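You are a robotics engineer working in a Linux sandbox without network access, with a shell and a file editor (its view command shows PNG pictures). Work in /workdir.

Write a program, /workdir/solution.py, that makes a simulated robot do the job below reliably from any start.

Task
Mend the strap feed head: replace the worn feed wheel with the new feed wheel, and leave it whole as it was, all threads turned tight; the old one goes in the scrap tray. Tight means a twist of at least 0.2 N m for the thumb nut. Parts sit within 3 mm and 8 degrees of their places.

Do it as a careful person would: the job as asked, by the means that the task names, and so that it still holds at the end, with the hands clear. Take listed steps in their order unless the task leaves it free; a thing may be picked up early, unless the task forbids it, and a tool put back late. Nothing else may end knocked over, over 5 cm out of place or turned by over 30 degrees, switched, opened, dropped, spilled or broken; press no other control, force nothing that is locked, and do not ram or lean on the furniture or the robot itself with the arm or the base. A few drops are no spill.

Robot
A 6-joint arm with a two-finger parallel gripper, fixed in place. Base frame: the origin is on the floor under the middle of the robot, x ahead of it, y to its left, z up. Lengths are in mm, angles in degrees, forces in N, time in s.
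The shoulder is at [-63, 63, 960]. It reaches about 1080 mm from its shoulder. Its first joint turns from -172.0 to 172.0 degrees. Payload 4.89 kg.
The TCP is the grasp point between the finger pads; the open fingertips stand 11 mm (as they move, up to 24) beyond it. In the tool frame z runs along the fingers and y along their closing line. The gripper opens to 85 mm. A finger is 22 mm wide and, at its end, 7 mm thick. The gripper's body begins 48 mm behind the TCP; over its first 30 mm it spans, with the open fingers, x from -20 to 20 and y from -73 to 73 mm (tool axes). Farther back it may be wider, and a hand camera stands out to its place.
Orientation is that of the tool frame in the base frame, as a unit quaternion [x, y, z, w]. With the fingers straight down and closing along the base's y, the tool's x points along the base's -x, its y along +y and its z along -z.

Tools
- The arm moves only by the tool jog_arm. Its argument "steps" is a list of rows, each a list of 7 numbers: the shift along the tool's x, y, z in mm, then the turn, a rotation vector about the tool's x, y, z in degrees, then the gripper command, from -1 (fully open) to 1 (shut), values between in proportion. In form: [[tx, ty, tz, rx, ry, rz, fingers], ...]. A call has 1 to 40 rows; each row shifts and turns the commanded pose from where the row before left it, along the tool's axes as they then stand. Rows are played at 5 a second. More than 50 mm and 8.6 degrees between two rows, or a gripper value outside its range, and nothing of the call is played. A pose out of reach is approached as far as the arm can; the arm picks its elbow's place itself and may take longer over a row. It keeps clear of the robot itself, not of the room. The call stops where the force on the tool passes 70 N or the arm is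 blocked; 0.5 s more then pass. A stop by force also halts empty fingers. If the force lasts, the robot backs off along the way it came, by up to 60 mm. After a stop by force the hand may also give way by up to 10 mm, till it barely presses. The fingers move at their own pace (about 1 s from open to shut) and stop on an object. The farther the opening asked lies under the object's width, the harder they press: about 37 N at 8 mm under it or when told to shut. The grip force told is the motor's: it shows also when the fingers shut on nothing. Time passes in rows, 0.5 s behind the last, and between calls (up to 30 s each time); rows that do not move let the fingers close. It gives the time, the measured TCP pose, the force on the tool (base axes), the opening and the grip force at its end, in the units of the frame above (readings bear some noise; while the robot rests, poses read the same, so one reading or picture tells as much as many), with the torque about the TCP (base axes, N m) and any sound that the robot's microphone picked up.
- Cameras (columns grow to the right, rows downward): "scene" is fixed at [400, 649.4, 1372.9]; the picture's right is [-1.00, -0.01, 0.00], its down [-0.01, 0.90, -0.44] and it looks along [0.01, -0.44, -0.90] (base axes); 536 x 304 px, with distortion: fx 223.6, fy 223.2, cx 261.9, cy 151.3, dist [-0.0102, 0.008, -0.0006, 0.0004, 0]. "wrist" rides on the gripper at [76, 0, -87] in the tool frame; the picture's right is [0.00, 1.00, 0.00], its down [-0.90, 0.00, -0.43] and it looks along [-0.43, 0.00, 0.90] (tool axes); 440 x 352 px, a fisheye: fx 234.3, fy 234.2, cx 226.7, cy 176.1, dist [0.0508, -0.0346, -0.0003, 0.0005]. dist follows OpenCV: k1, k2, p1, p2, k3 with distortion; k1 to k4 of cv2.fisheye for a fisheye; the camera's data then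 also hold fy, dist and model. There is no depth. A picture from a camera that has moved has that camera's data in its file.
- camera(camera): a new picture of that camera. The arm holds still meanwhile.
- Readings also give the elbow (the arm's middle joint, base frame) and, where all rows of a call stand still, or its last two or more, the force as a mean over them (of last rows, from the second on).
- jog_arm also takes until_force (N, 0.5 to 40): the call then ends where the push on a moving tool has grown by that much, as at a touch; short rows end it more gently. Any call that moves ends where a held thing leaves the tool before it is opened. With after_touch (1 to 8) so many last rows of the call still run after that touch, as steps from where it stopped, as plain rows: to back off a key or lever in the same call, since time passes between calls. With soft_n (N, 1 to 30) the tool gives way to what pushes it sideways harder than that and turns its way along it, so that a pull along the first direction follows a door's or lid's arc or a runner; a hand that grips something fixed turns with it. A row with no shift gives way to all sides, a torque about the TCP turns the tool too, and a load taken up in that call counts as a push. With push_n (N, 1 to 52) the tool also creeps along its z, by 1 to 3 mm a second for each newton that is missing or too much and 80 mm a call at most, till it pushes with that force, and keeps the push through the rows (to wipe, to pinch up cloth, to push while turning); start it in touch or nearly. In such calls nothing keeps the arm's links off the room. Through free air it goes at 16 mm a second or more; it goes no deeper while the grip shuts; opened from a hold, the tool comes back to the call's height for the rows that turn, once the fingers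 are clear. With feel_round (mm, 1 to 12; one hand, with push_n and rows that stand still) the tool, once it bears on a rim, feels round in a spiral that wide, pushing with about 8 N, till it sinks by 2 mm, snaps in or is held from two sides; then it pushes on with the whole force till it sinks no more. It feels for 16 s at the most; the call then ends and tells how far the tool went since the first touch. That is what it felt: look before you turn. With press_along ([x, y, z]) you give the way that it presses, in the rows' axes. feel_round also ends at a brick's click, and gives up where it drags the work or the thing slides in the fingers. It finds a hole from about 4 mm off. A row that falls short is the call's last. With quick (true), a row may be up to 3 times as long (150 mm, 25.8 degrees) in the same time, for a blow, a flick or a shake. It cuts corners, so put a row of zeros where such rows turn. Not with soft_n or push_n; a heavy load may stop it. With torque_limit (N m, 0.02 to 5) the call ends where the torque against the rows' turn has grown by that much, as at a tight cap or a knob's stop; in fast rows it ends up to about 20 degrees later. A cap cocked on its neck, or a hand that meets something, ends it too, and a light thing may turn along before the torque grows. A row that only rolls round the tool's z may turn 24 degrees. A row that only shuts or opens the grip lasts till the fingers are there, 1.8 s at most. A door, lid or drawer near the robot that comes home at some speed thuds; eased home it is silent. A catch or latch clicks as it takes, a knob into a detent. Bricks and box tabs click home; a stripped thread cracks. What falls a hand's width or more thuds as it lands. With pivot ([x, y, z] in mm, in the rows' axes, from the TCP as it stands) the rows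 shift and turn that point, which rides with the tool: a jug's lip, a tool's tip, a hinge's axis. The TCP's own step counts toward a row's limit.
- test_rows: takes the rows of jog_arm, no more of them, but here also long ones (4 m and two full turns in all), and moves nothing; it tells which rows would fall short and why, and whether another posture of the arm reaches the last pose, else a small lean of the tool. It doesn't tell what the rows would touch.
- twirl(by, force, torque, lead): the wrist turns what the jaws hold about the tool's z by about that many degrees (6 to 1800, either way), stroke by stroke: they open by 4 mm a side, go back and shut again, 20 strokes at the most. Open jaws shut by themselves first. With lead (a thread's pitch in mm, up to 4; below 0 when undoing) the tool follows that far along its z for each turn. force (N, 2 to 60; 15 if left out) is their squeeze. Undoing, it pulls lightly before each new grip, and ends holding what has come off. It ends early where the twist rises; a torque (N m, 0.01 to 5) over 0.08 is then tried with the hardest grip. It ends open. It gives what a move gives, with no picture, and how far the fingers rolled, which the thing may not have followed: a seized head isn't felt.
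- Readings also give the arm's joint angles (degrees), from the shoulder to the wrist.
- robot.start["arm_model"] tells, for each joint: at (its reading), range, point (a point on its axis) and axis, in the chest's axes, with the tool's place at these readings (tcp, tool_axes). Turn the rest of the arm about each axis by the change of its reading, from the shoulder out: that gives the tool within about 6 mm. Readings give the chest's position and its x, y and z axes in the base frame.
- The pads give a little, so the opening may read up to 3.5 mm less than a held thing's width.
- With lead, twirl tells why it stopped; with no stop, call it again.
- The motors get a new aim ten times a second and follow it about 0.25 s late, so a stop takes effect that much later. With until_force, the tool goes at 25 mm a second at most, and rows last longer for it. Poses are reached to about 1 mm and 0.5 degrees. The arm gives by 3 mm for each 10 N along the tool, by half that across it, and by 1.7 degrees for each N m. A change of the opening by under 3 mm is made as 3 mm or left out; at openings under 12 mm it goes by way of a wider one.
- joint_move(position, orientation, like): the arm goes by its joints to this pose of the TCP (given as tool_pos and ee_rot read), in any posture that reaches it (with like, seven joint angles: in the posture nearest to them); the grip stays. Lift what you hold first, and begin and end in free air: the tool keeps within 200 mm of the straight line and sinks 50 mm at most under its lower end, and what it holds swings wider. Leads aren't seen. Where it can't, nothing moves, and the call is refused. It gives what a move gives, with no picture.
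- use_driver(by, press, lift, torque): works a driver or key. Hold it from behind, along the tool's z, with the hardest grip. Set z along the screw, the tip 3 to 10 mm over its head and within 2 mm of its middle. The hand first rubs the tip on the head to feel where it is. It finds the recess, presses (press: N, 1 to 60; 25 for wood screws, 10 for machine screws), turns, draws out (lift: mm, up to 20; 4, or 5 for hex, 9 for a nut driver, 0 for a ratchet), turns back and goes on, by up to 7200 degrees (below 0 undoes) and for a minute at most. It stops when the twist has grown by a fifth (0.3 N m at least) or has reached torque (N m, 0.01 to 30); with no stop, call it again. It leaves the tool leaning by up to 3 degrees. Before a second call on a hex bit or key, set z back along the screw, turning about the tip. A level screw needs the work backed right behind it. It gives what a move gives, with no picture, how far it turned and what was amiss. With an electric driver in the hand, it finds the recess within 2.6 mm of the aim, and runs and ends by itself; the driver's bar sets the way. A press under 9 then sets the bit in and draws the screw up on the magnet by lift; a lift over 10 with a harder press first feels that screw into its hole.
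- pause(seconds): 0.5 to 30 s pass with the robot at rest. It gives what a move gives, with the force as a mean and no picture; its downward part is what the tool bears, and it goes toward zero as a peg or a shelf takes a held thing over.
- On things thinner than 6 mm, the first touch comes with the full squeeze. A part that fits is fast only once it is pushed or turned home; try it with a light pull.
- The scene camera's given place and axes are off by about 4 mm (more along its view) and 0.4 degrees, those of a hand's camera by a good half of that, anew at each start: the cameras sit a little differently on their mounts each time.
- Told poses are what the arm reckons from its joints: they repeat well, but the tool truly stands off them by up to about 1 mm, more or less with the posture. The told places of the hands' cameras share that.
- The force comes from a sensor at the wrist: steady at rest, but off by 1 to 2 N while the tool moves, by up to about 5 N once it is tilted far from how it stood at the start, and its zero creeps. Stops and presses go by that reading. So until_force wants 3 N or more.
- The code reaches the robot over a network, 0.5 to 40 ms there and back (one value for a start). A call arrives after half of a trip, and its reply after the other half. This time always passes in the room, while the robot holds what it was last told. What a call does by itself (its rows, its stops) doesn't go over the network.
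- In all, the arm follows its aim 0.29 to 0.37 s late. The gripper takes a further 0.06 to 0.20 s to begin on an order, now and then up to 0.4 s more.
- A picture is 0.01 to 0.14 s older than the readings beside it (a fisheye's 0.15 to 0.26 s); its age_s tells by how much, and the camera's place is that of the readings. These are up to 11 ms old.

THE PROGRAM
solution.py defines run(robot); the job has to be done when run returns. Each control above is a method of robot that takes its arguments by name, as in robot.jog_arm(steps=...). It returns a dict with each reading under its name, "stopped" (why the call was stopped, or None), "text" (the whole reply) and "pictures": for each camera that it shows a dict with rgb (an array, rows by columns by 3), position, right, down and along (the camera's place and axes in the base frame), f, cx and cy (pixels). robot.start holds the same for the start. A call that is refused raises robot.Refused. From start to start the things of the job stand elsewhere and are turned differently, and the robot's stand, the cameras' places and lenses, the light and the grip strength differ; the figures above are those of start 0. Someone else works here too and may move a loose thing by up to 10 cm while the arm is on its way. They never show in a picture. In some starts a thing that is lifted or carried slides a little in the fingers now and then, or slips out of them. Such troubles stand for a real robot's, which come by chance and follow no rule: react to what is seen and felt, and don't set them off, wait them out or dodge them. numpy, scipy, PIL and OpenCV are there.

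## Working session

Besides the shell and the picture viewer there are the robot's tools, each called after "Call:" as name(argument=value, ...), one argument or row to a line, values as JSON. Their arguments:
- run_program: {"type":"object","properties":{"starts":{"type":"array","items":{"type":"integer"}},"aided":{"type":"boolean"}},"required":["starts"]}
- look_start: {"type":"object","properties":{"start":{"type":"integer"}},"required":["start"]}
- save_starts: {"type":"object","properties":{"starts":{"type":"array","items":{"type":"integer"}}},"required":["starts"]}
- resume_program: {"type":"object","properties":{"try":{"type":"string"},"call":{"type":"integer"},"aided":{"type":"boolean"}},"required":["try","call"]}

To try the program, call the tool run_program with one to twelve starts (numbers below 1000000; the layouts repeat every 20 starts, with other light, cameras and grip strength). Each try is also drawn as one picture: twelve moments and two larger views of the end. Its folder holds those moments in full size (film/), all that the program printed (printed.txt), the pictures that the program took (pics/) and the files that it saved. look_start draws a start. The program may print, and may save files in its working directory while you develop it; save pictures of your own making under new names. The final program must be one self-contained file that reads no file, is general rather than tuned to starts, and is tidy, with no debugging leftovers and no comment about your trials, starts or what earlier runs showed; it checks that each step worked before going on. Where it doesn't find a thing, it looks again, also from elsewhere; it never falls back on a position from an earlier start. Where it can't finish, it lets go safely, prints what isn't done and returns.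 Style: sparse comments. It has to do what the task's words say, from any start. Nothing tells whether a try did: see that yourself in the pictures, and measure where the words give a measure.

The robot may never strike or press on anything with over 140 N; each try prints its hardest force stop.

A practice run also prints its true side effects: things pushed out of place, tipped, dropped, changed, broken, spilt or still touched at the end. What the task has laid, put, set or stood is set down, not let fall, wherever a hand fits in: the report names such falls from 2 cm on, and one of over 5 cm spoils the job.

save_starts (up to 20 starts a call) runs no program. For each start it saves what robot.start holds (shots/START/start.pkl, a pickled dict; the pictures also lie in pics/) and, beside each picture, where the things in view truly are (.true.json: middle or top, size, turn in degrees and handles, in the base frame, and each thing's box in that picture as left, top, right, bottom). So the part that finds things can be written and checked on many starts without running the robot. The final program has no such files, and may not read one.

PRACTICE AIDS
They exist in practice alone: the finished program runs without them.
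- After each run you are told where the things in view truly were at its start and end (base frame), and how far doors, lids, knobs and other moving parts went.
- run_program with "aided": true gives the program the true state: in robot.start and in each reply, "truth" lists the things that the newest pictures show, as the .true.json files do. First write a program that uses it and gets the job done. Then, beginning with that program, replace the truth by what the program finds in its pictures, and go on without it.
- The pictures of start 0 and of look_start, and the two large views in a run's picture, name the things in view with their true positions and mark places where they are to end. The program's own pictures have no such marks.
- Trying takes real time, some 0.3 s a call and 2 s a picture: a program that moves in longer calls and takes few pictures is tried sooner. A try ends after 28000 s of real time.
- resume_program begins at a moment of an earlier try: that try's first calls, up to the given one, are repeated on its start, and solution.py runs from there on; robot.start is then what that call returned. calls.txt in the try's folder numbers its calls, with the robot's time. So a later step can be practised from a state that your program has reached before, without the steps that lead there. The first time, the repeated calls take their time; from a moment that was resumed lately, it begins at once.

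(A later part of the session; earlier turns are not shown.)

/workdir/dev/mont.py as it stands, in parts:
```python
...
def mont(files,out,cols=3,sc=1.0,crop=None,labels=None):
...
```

```bash
cd /workdir; ls; ls dev; cat dev/base.py; cat dev/cam.py; cat dev/mont.py; nproc; free -g
```

```text
dev
pics
runs
shots
solution.py
start0
a.png
b.png
base.py
cam.py
e1.py
e10.py
e2.py
e3.py
e4.py
e5.py
e6.py
e7.py
e8.py
e9.py
m_scene0.png
m_scene1.png
m_wrist0.png
m_wrist1.png
mont.py
s0.png
import math, time
np_=__import__("numpy"); np_.set_printoptions(suppress=True, linewidth=200)
import numpy as np, cv2
from scipy.spatial.transform import Rotation as Rot

def down(yaw, pitch=0.0):
    return Rot.from_euler('z', yaw, degrees=True) * Rot.from_quat([0, 1, 0, 0]) * Rot.from_euler('y', pitch, degrees=True)

class Arm:
    def __init__(s, robot):
        s.r = robot; s.last = robot.start; s.g = -1.0
    @property
    def p(s): return np.array(s.last['tool_pos'], float)
    @property
    def R(s): return Rot.from_quat(s.last['ee_rot'])
    def show(s, tag):
        l = s.last
        print(tag, 't', l['time_s'], 'p', l['tool_pos'], 'rpy', np.round((s.R*Rot.from_quat([0,1,0,0]).inv()).as_euler('xyz', degrees=True),1), 'F', l['ft_force'], 'M', l['moment'], 'gap', l['finger_gap'], l['grasp_force'], 'j', l['joint angles'][-1], 'stop', (l['stopped'] or '')[:90])
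        extra=[x for x in l['text'].split('\n') if x.split(':')[0] not in ('time_s','tool_pos','ee_rot','ft_force','moment','finger_gap','grasp_force','joint angles','elbow','chest position','chest axes',"joints allow a turn about the tool's z of") and not x.startswith('stopped')]
        if extra: print('    ', extra)
    def jog(s, rows, **kw):
        s.last = s.r.jog_arm(steps=[[float(v) for v in r] for r in rows], **kw); s.g = rows[-1][6]
        return s.last
    def rows(s, p, R=None, g=None, step=45, turn=8):
        p0, R0 = s.p, s.R
        R = R0 if R is None else R
        g = s.g if g is None else g
        rv = (R0.inv() * R).as_rotvec()
        n = max(1, math.ceil(np.linalg.norm(p - p0) / step), math.ceil(np.degrees(np.linalg.norm(rv)) / turn))
        out = []
        for i in range(n):
            Ri = R0 * Rot.from_rotvec(rv * i / n)
            out.append([*Ri.inv().apply((p - p0) / n), *np.degrees(rv / n), g])
        return out
    def go(s, p, R=None, g=None, step=45, turn=8, **kw):
        rows = s.rows(np.array(p, float), R, g, step, turn)
        for i in range(0, len(rows), 40):
            s.jog(rows[i:i+40], **kw)
        return s.last
    def grip(s, gap):
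        g = float(np.clip(1 - 2 * gap / 85, -1, 1))
        return s.jog([[0,0,0,0,0,0,g]])
    def pic(s, cam='wrist'):
        r = s.r.camera(camera=cam)
        return r['pictures'][cam]
    def view(s, target, dist, yaw, pitch):
        R = down(yaw, pitch)
        cam = np.array(target) - dist * R.apply([-0.43, 0, 0.903])
        s.go(cam - R.apply([76, 0, -87]), R)
        return s.pic()
def gv(gap): return float(np.clip(1 - 2 * gap / 85, -1, 1))
def truth(a, *names):
    for t in a.r.camera(camera='scene')['truth'] + a.r.camera(camera='wrist')['truth']:
        if t['name'] in names: print('   T', t['name'], t.get('centre'), t['yaw'], t.get('tilt'), t.get('foot_top_z'))
def tw(a, **kw):
    a.last = a.r.twirl(**kw); a.show('twirl %s' % kw)
def touch(a, d, f=4, step=2, **kw):
    n = min(40, math.ceil(d/step))
    return a.jog([[0,0,step,0,0,0,a.g]]*n, until_force=f, **kw)

def still(a,n=2): return a.jog([[0,0,0,0,0,0,a.g]]*n)
def exact(a,p,R=None,**kw):
    a.go(p,R,**kw); still(a,1); a.go(p,R)
def roll(a, deg, dz=0.0, g=None, rate=24, pre=[], post=[], **kw):
    n = max(1, math.ceil(abs(deg)/rate)); g = a.g if g is None else g
    return a.jog(pre+[[0,0,dz/n,0,0,deg/n,g]]*n+post, **kw)
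def j6(a): return a.last['joint angles'][-1]
def undo(a, xy, z0=835.0):
    a.go([*xy, 880], down(0), g=gv(38))
    roll(a, 160-j6(a)); still(a,1)
    yaw=(a.R*Rot.from_quat([0,1,0,0]).inv()).as_euler('xyz', degrees=True)[2]
    exact(a,[*xy,z0],down(yaw)); a.show('at nut')
    a.grip(0); a.show('grip')
    for k in range(4):
        roll(a,-3); a.show('crack')
    span=308
    for k in range(12):
        roll(a,-span,-span/360); a.show('stroke %d'%k)
        a.jog([[0,0,-2,0,0,0,1],[0,0,0,0,0,0,1],[0,0,0,0,0,0,1]]); a.show('pull')
        if a.last['ft_force'][2]>-3: break
        a.jog([[0,0,2,0,0,0,1]])
        a.grip(34)
        span=320
        roll(a,span); a.show('back')
        a.grip(0); a.show('grip')
    a.jog([[0,0,-10,0,0,0,1]]*3); a.show('up'); a.pic()
    roll(a,-j6(a))
def put(a, xy, z, gap, yaw=0):
    a.go([*xy,a.p[2]],down(yaw)); a.go([*xy,z+6],down(yaw)); touch(a,12,3,1); a.show('put'); a.pic()
    a.grip(gap); a.go([*xy,z+60],down(yaw)); a.pic(); a.go([*xy,900])
def pick(a,xy,z,gap,yaw):
    a.go([*xy,a.p[2]],down(yaw),g=gv(gap)); exact(a,[*xy,z],down(yaw)); a.grip(0); a.show('picked'); a.go([*xy,880]); a.pic()
def yawof(a): return (a.R*Rot.from_quat([0,1,0,0]).inv()).as_euler('xyz', degrees=True)[2]
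def near(a,name,p=None):
    p=a.p if p is None else p
    T=[t for t in a.r.camera(camera='wrist')['truth'] if t['name']==name and 'centre' in t]
    return min(T,key=lambda t:np.linalg.norm(np.array(t['centre'])-p)) if T else None
def tt(t): return None if t is None else (t['centre'],t['yaw'],t['tilt'],t['foot_top_z'])
import json,pickle,glob,os,numpy as np,cv2
from scipy.spatial.transform import Rotation as Rot
np.set_printoptions(suppress=True,linewidth=200,precision=2)
def load(f):
    d=json.load(open(f.replace('.png','.json'))); d['rgb']=cv2.imread(f)[...,::-1].copy(); return d
def proj(c,P):
    M=np.array([c['right'],c['down'],c['along']]); q=(np.asarray(P,float)-np.array(c['position']))@M.T
    k=c['dist']
    if c['model']=='fisheye':
        r=np.hypot(q[...,0],q[...,1])+1e-9; t=np.arctan2(r,q[...,2]); t2=t*t
        s=t*(1+t2*(k[0]+t2*(k[1]+t2*(k[2]+t2*k[3]))))/r; x,y=q[...,0]*s,q[...,1]*s
    else:
        x,y=q[...,0]/q[...,2],q[...,1]/q[...,2]; r2=x*x+y*y; s=1+r2*(k[0]+r2*(k[1]+r2*k[4]))
        x,y=x*s+2*k[2]*x*y+k[3]*(r2+2*x*x),y*s+k[2]*(r2+2*y*y)+2*k[3]*x*y
    return np.stack([c['f']*x+c['cx'],c['fy']*y+c['cy']],-1)
def ortho(c,ctr,z,half,res,grid=10):
    xs=np.arange(-half[0],half[0],res);ys=np.arange(-half[1],half[1],res)
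    X,Y=np.meshgrid(xs,-ys); uv=proj(c,np.stack([X+ctr[0],Y+ctr[1],X*0+z],-1)).astype(np.float32)
    im=cv2.remap(c['rgb'][...,::-1],uv[...,0],uv[...,1],cv2.INTER_CUBIC).copy()
    if grid:
        ov=im.copy()
        for g in range(-500,501,grid):
            col=(0,255,0) if g%(5*grid)==0 else (255,255,255)
            cv2.line(ov,(int(round((g+half[0])/res)),0),(int(round((g+half[0])/res)),9999),col,1);cv2.line(ov,(0,int(round((g+half[1])/res))),(9999,int(round((g+half[1])/res))),col,1)
        im=cv2.addWeighted(im,.75,ov,.25,0)
    return im
import sys,cv2,numpy as np
def mont(files,out,cols=3,sc=1.0,crop=None,labels=None):
    ims=[]
    for k,f in enumerate(files):
        im=cv2.imread(f) if isinstance(f,str) else f
        if crop: im=im[crop[1]:crop[3],crop[0]:crop[2]]
        im=cv2.resize(im,None,fx=sc,fy=sc,interpolation=cv2.INTER_CUBIC)
        lab=labels[k] if labels else (f.split('/')[-1][:3] if isinstance(f,str) else str(k))
        cv2.putText(im,lab,(5,18),0,0.55,(0,255,255),2); ims.append(im)
    h=max(i.shape[0] for i in ims);w=max(i.shape[1] for i in ims)
    M=np.zeros(((len(ims)+cols-1)//cols*h,cols*w,3),np.uint8)
    for k,im in enumerate(ims): M[k//cols*h:k//cols*h+im.shape[0],k%cols*w:k%cols*w+im.shape[1]]=im
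    cv2.imwrite(out,M)
if __name__=='__main__':
    mont(sys.argv[4:],sys.argv[1],int(sys.argv[2]),float(sys.argv[3]))
2
               total        used        free      shared  buff/cache   available
Mem:               3           0           3           0           0           3
Swap:              0           0           0
```

```bash
cd /workdir; ls runs; ls runs/013_start0 runs/013_start0/pics; cat shots/0/pics/*scene.true.json | head -c 5000
```

```text
002_start1
003_start3
004_start3
005_start3
006_start3
007_start3
008_start3
009_start3
010_start3
011_start3
012_start3
013_start0
013_start12
013_start13
013_start14
013_start19
013_start2
013_start7
013_start9
runs/013_start0:
calls.txt
film
film.png
pics
printed.txt
solution.py

runs/013_start0/pics:
000_scene.json
000_scene.png
000_wrist.json
000_wrist.png
006_wrist.json
006_wrist.png
009_wrist.json
009_wrist.png
013_wrist.json
013_wrist.png
016_wrist.json
016_wrist.png
020_wrist.json
020_wrist.png
023_wrist.json
023_wrist.png
027_wrist.json
027_wrist.png
030_wrist.json
030_wrist.png
034_wrist.json
034_wrist.png
037_wrist.json
037_wrist.png
041_wrist.json
041_wrist.png
044_wrist.json
044_wrist.png
048_wrist.json
048_wrist.png
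051_wrist.json
051_wrist.png
{"time_s": 0.0, "things": [{"name": "feed wheel", "centre": [636.0, 614.0, 750.0], "size": [56.0, 56.0, 20.0], "yaw": 87.0, "tilt": 0, "foot_top_z": [740.0, 760.0], "box": [154, 236, 178, 260]}, {"name": "guard", "centre": [615.0, 350.0, 816.0], "size": [200.0, 108.0, 25.0], "yaw": -90.0, "tilt": 0, "foot_top_z": [804.0, 829.0], "box": [159, 116, 207, 180]}, {"name": "shaft cap", "centre": [629.0, 350.0, 791.0], "size": [26.0, 26.0, 16.0], "yaw": -90.0, "tilt": 0, "foot_top_z": [783.0, 800.0]}, {"name": "thumb nut", "centre": [629.0, 432.0, 817.0], "size": [26.0, 26.0, 16.0], "yaw": -90.0, "tilt": 0, "foot_top_z": [809.0, 825.0], "box": [167, 166, 178, 176]}, {"name": "thumb nut", "centre": [629.0, 268.0, 817.0], "size": [26.0, 26.0, 16.0], "yaw": -90.0, "tilt": 0, "foot_top_z": [809.0, 825.0], "box": [178, 115, 188, 124]}, {"name": "worn feed wheel", "centre": [629.0, 350.0, 773.0], "size": [56.0, 56.0, 20.0], "yaw": -90.0, "tilt": 0, "foot_top_z": [763.0, 783.0], "box": [172, 142, 193, 161]}, {"name": "scrap tray", "top": [498.0, 118.0, 744.0], "size": [144.0, 114.0], "yaw": -100.0}]}
```

```bash
cd /workdir; python3 dev/mont.py dev/a.png 4 1 $(ls runs/013_start0/pics/*wrist.png | head -16); python3 dev/mont.py dev/b.png 4 1 $(ls runs/013_start13/pics/*wrist.png | head -16)
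```

```text
(no output)
```

View /workdir/dev/a.png

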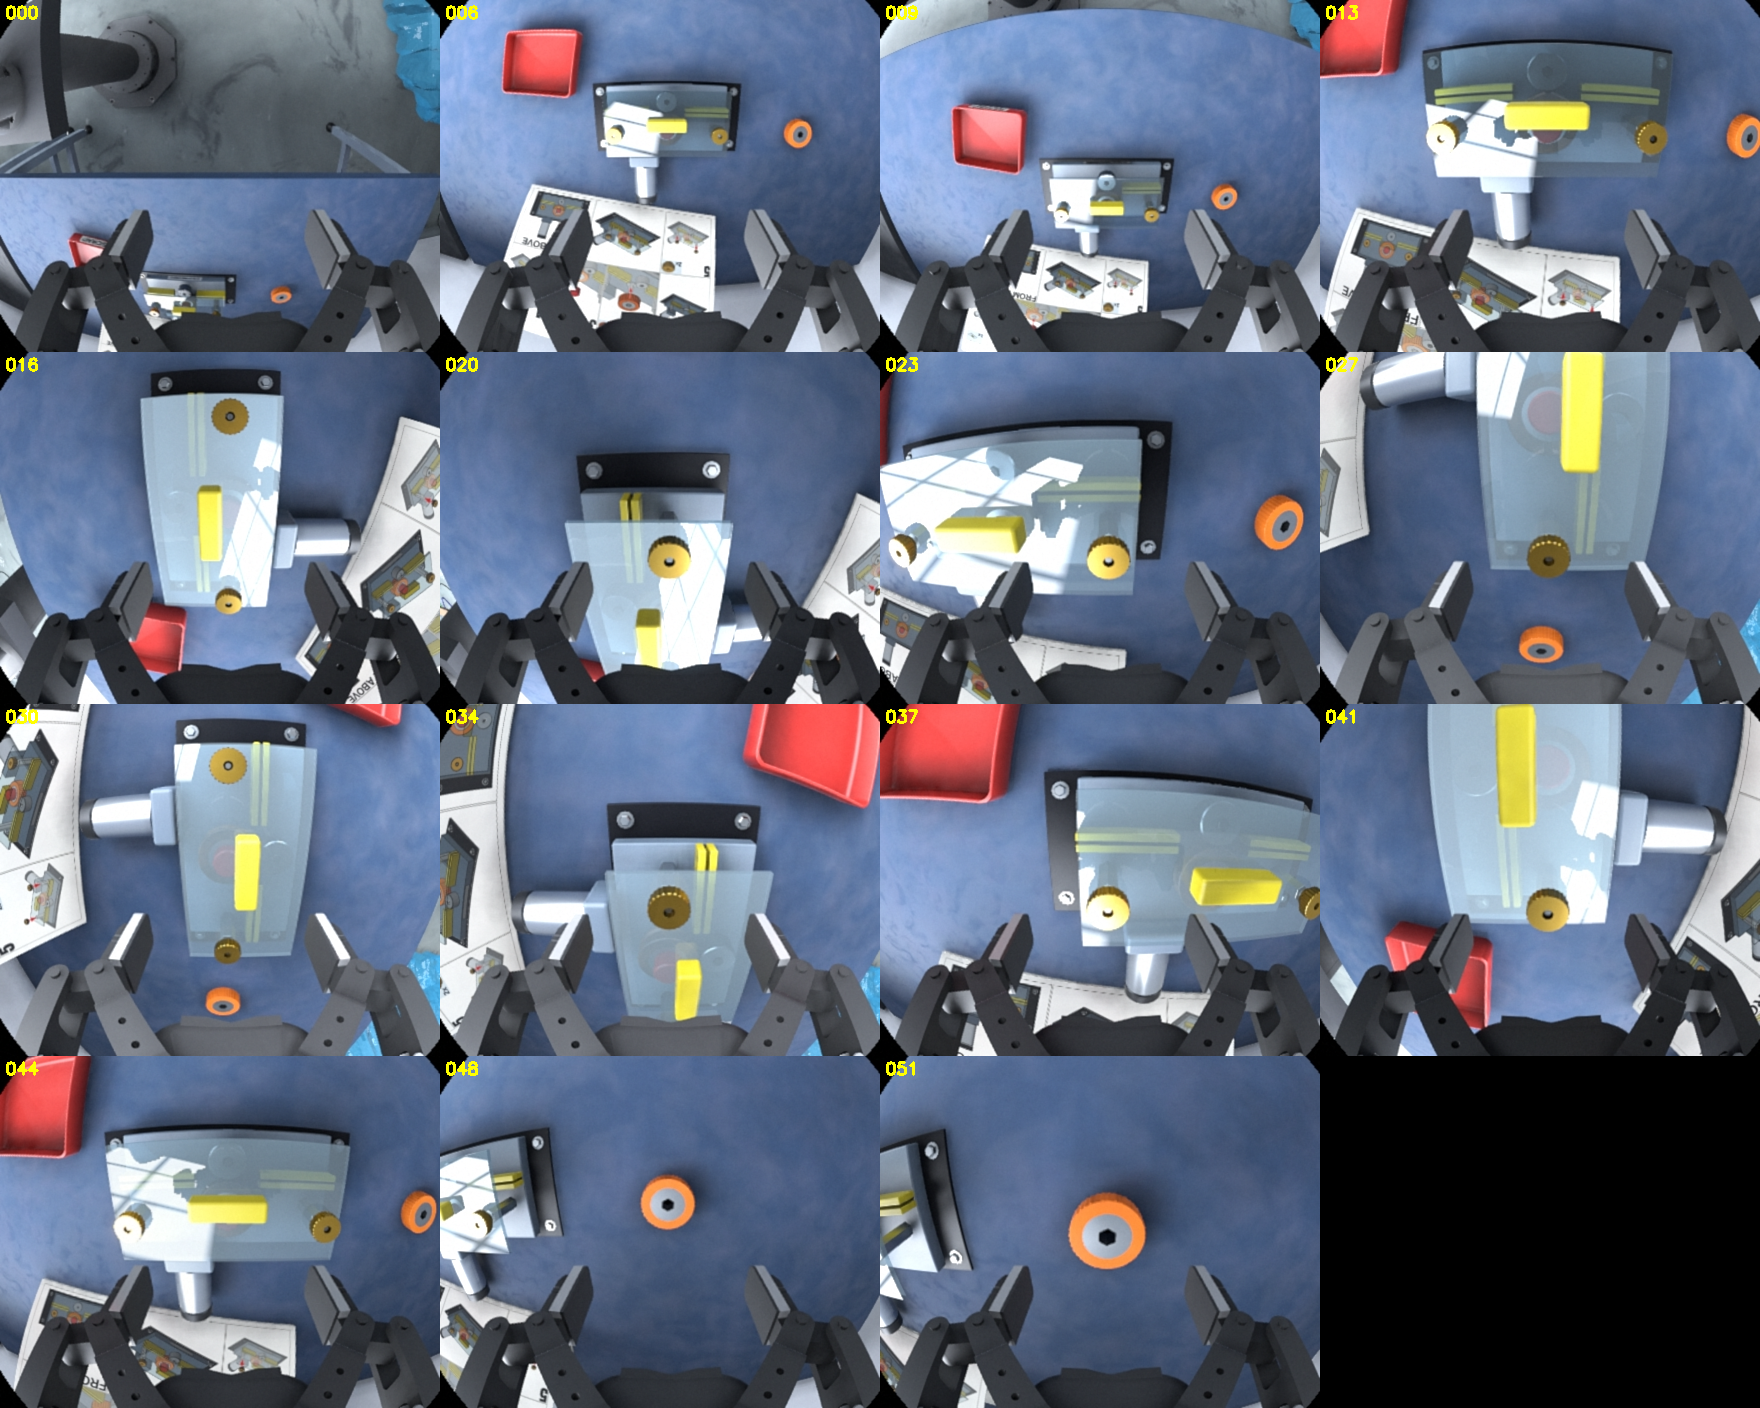

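View /workdir/dev/b.png

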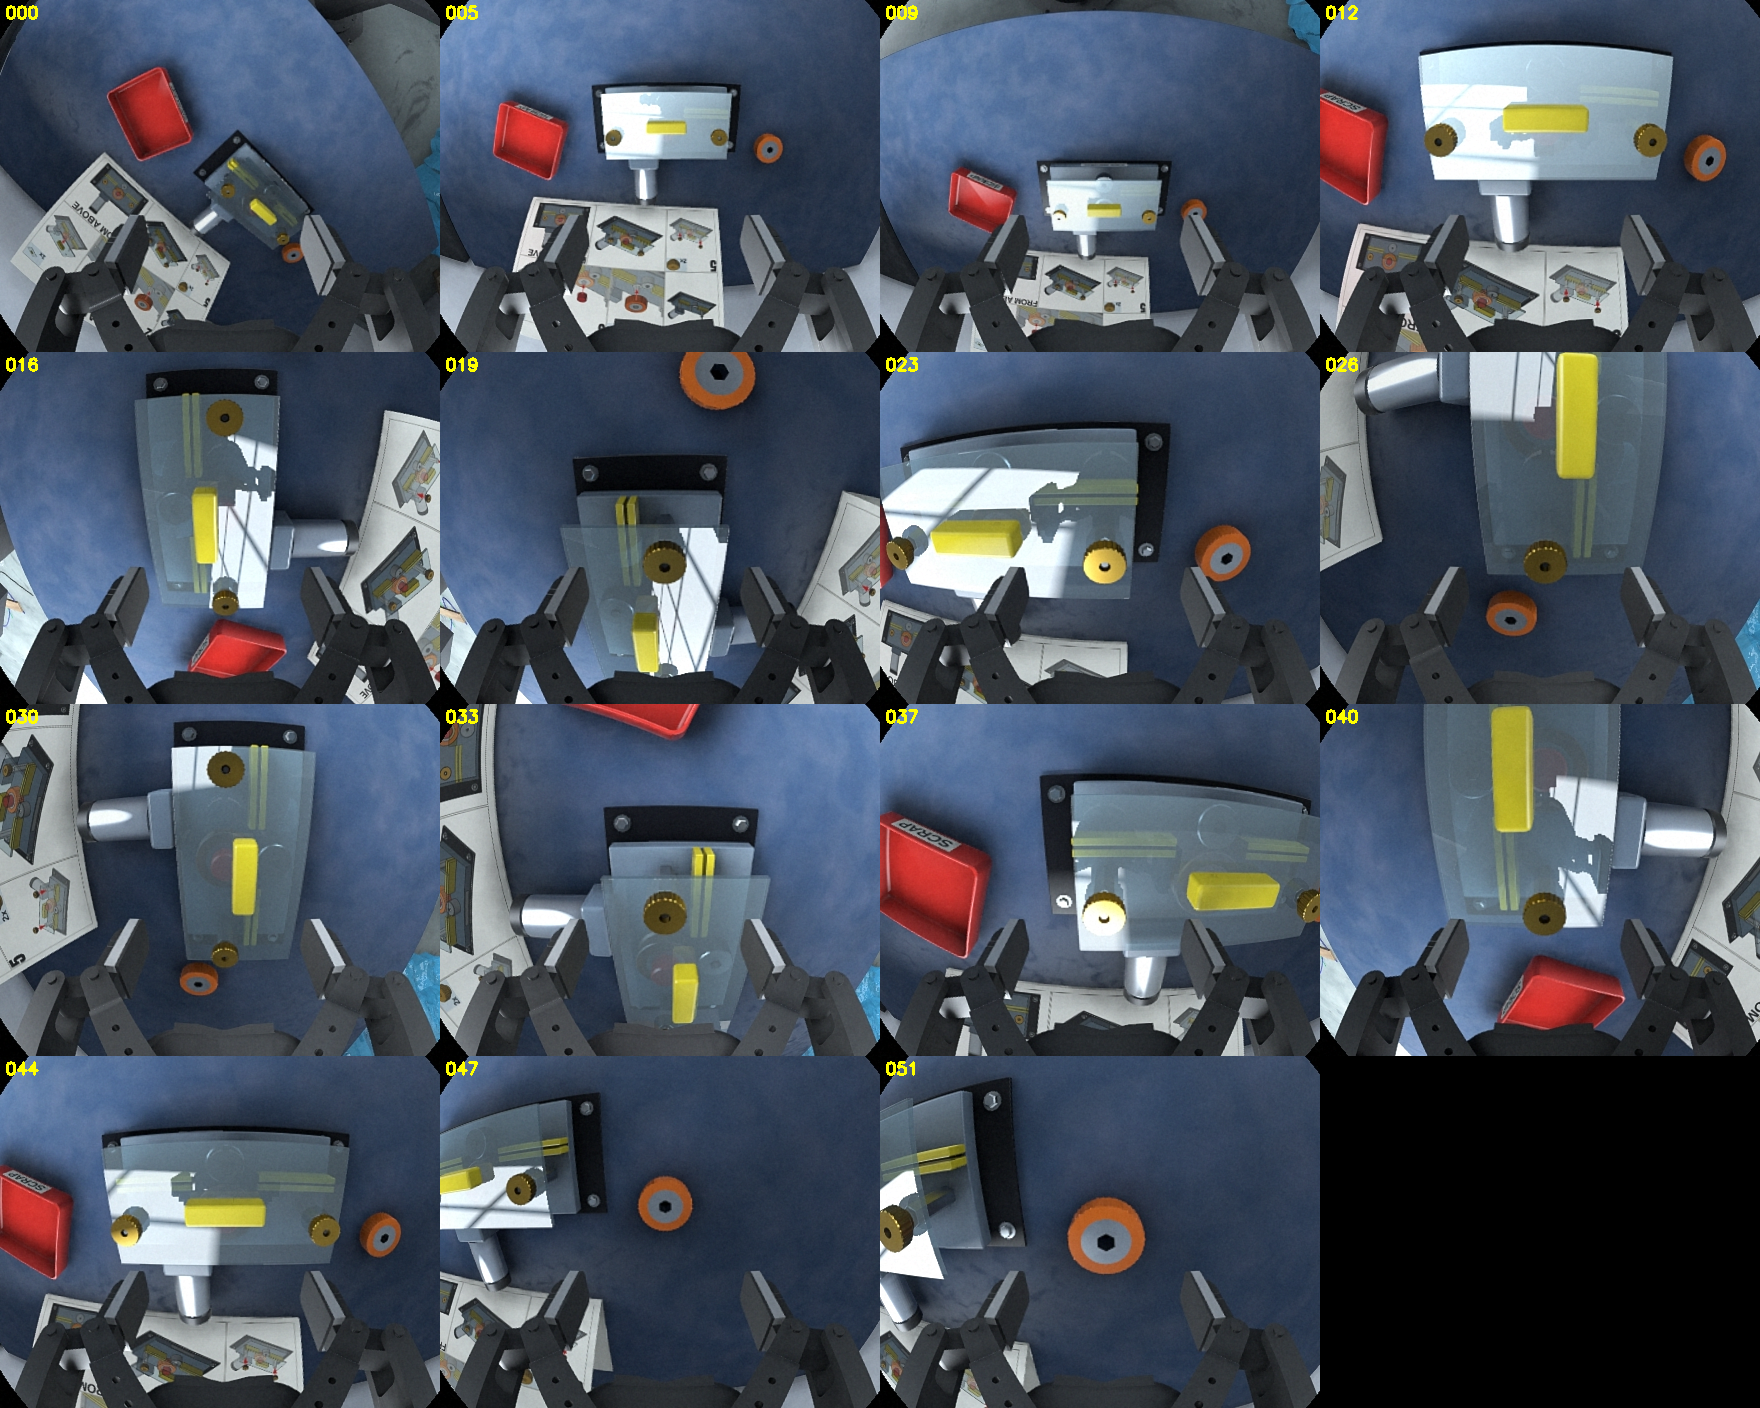

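```bash
cd /workdir; python3 - <<'E'
import sys,glob; sys.path.insert(0,'dev')
from mont import mont
fs=[];ls=[]
for s in (2,7,9,12,14,19):
    f=sorted(glob.glob(f'runs/013_start{s}/pics/*wrist.png'))
    for k in (1,6,12,14):
        fs.append(f[min(k,len(f)-1)]); ls.append(f'{s}:{k}')
mont(fs,'dev/a.png',4,0.9,labels=ls)
fs=[]
for r,ns in (('007',(142,148,151,161,171,175,177,186,193,211)),('008',(229,237,248,254,257,289)),('009',(301,309,330,356,371)),('010',(383,389))):
    for n in ns:
        g=glob.glob(f'runs/{r}_start3/pics/{n}_*.png')
        if g: fs.append(g[0])
        else: print('missing',r,n)
mont(fs,'dev/b.png',4,0.9)
E
```

```text
(no output)
```

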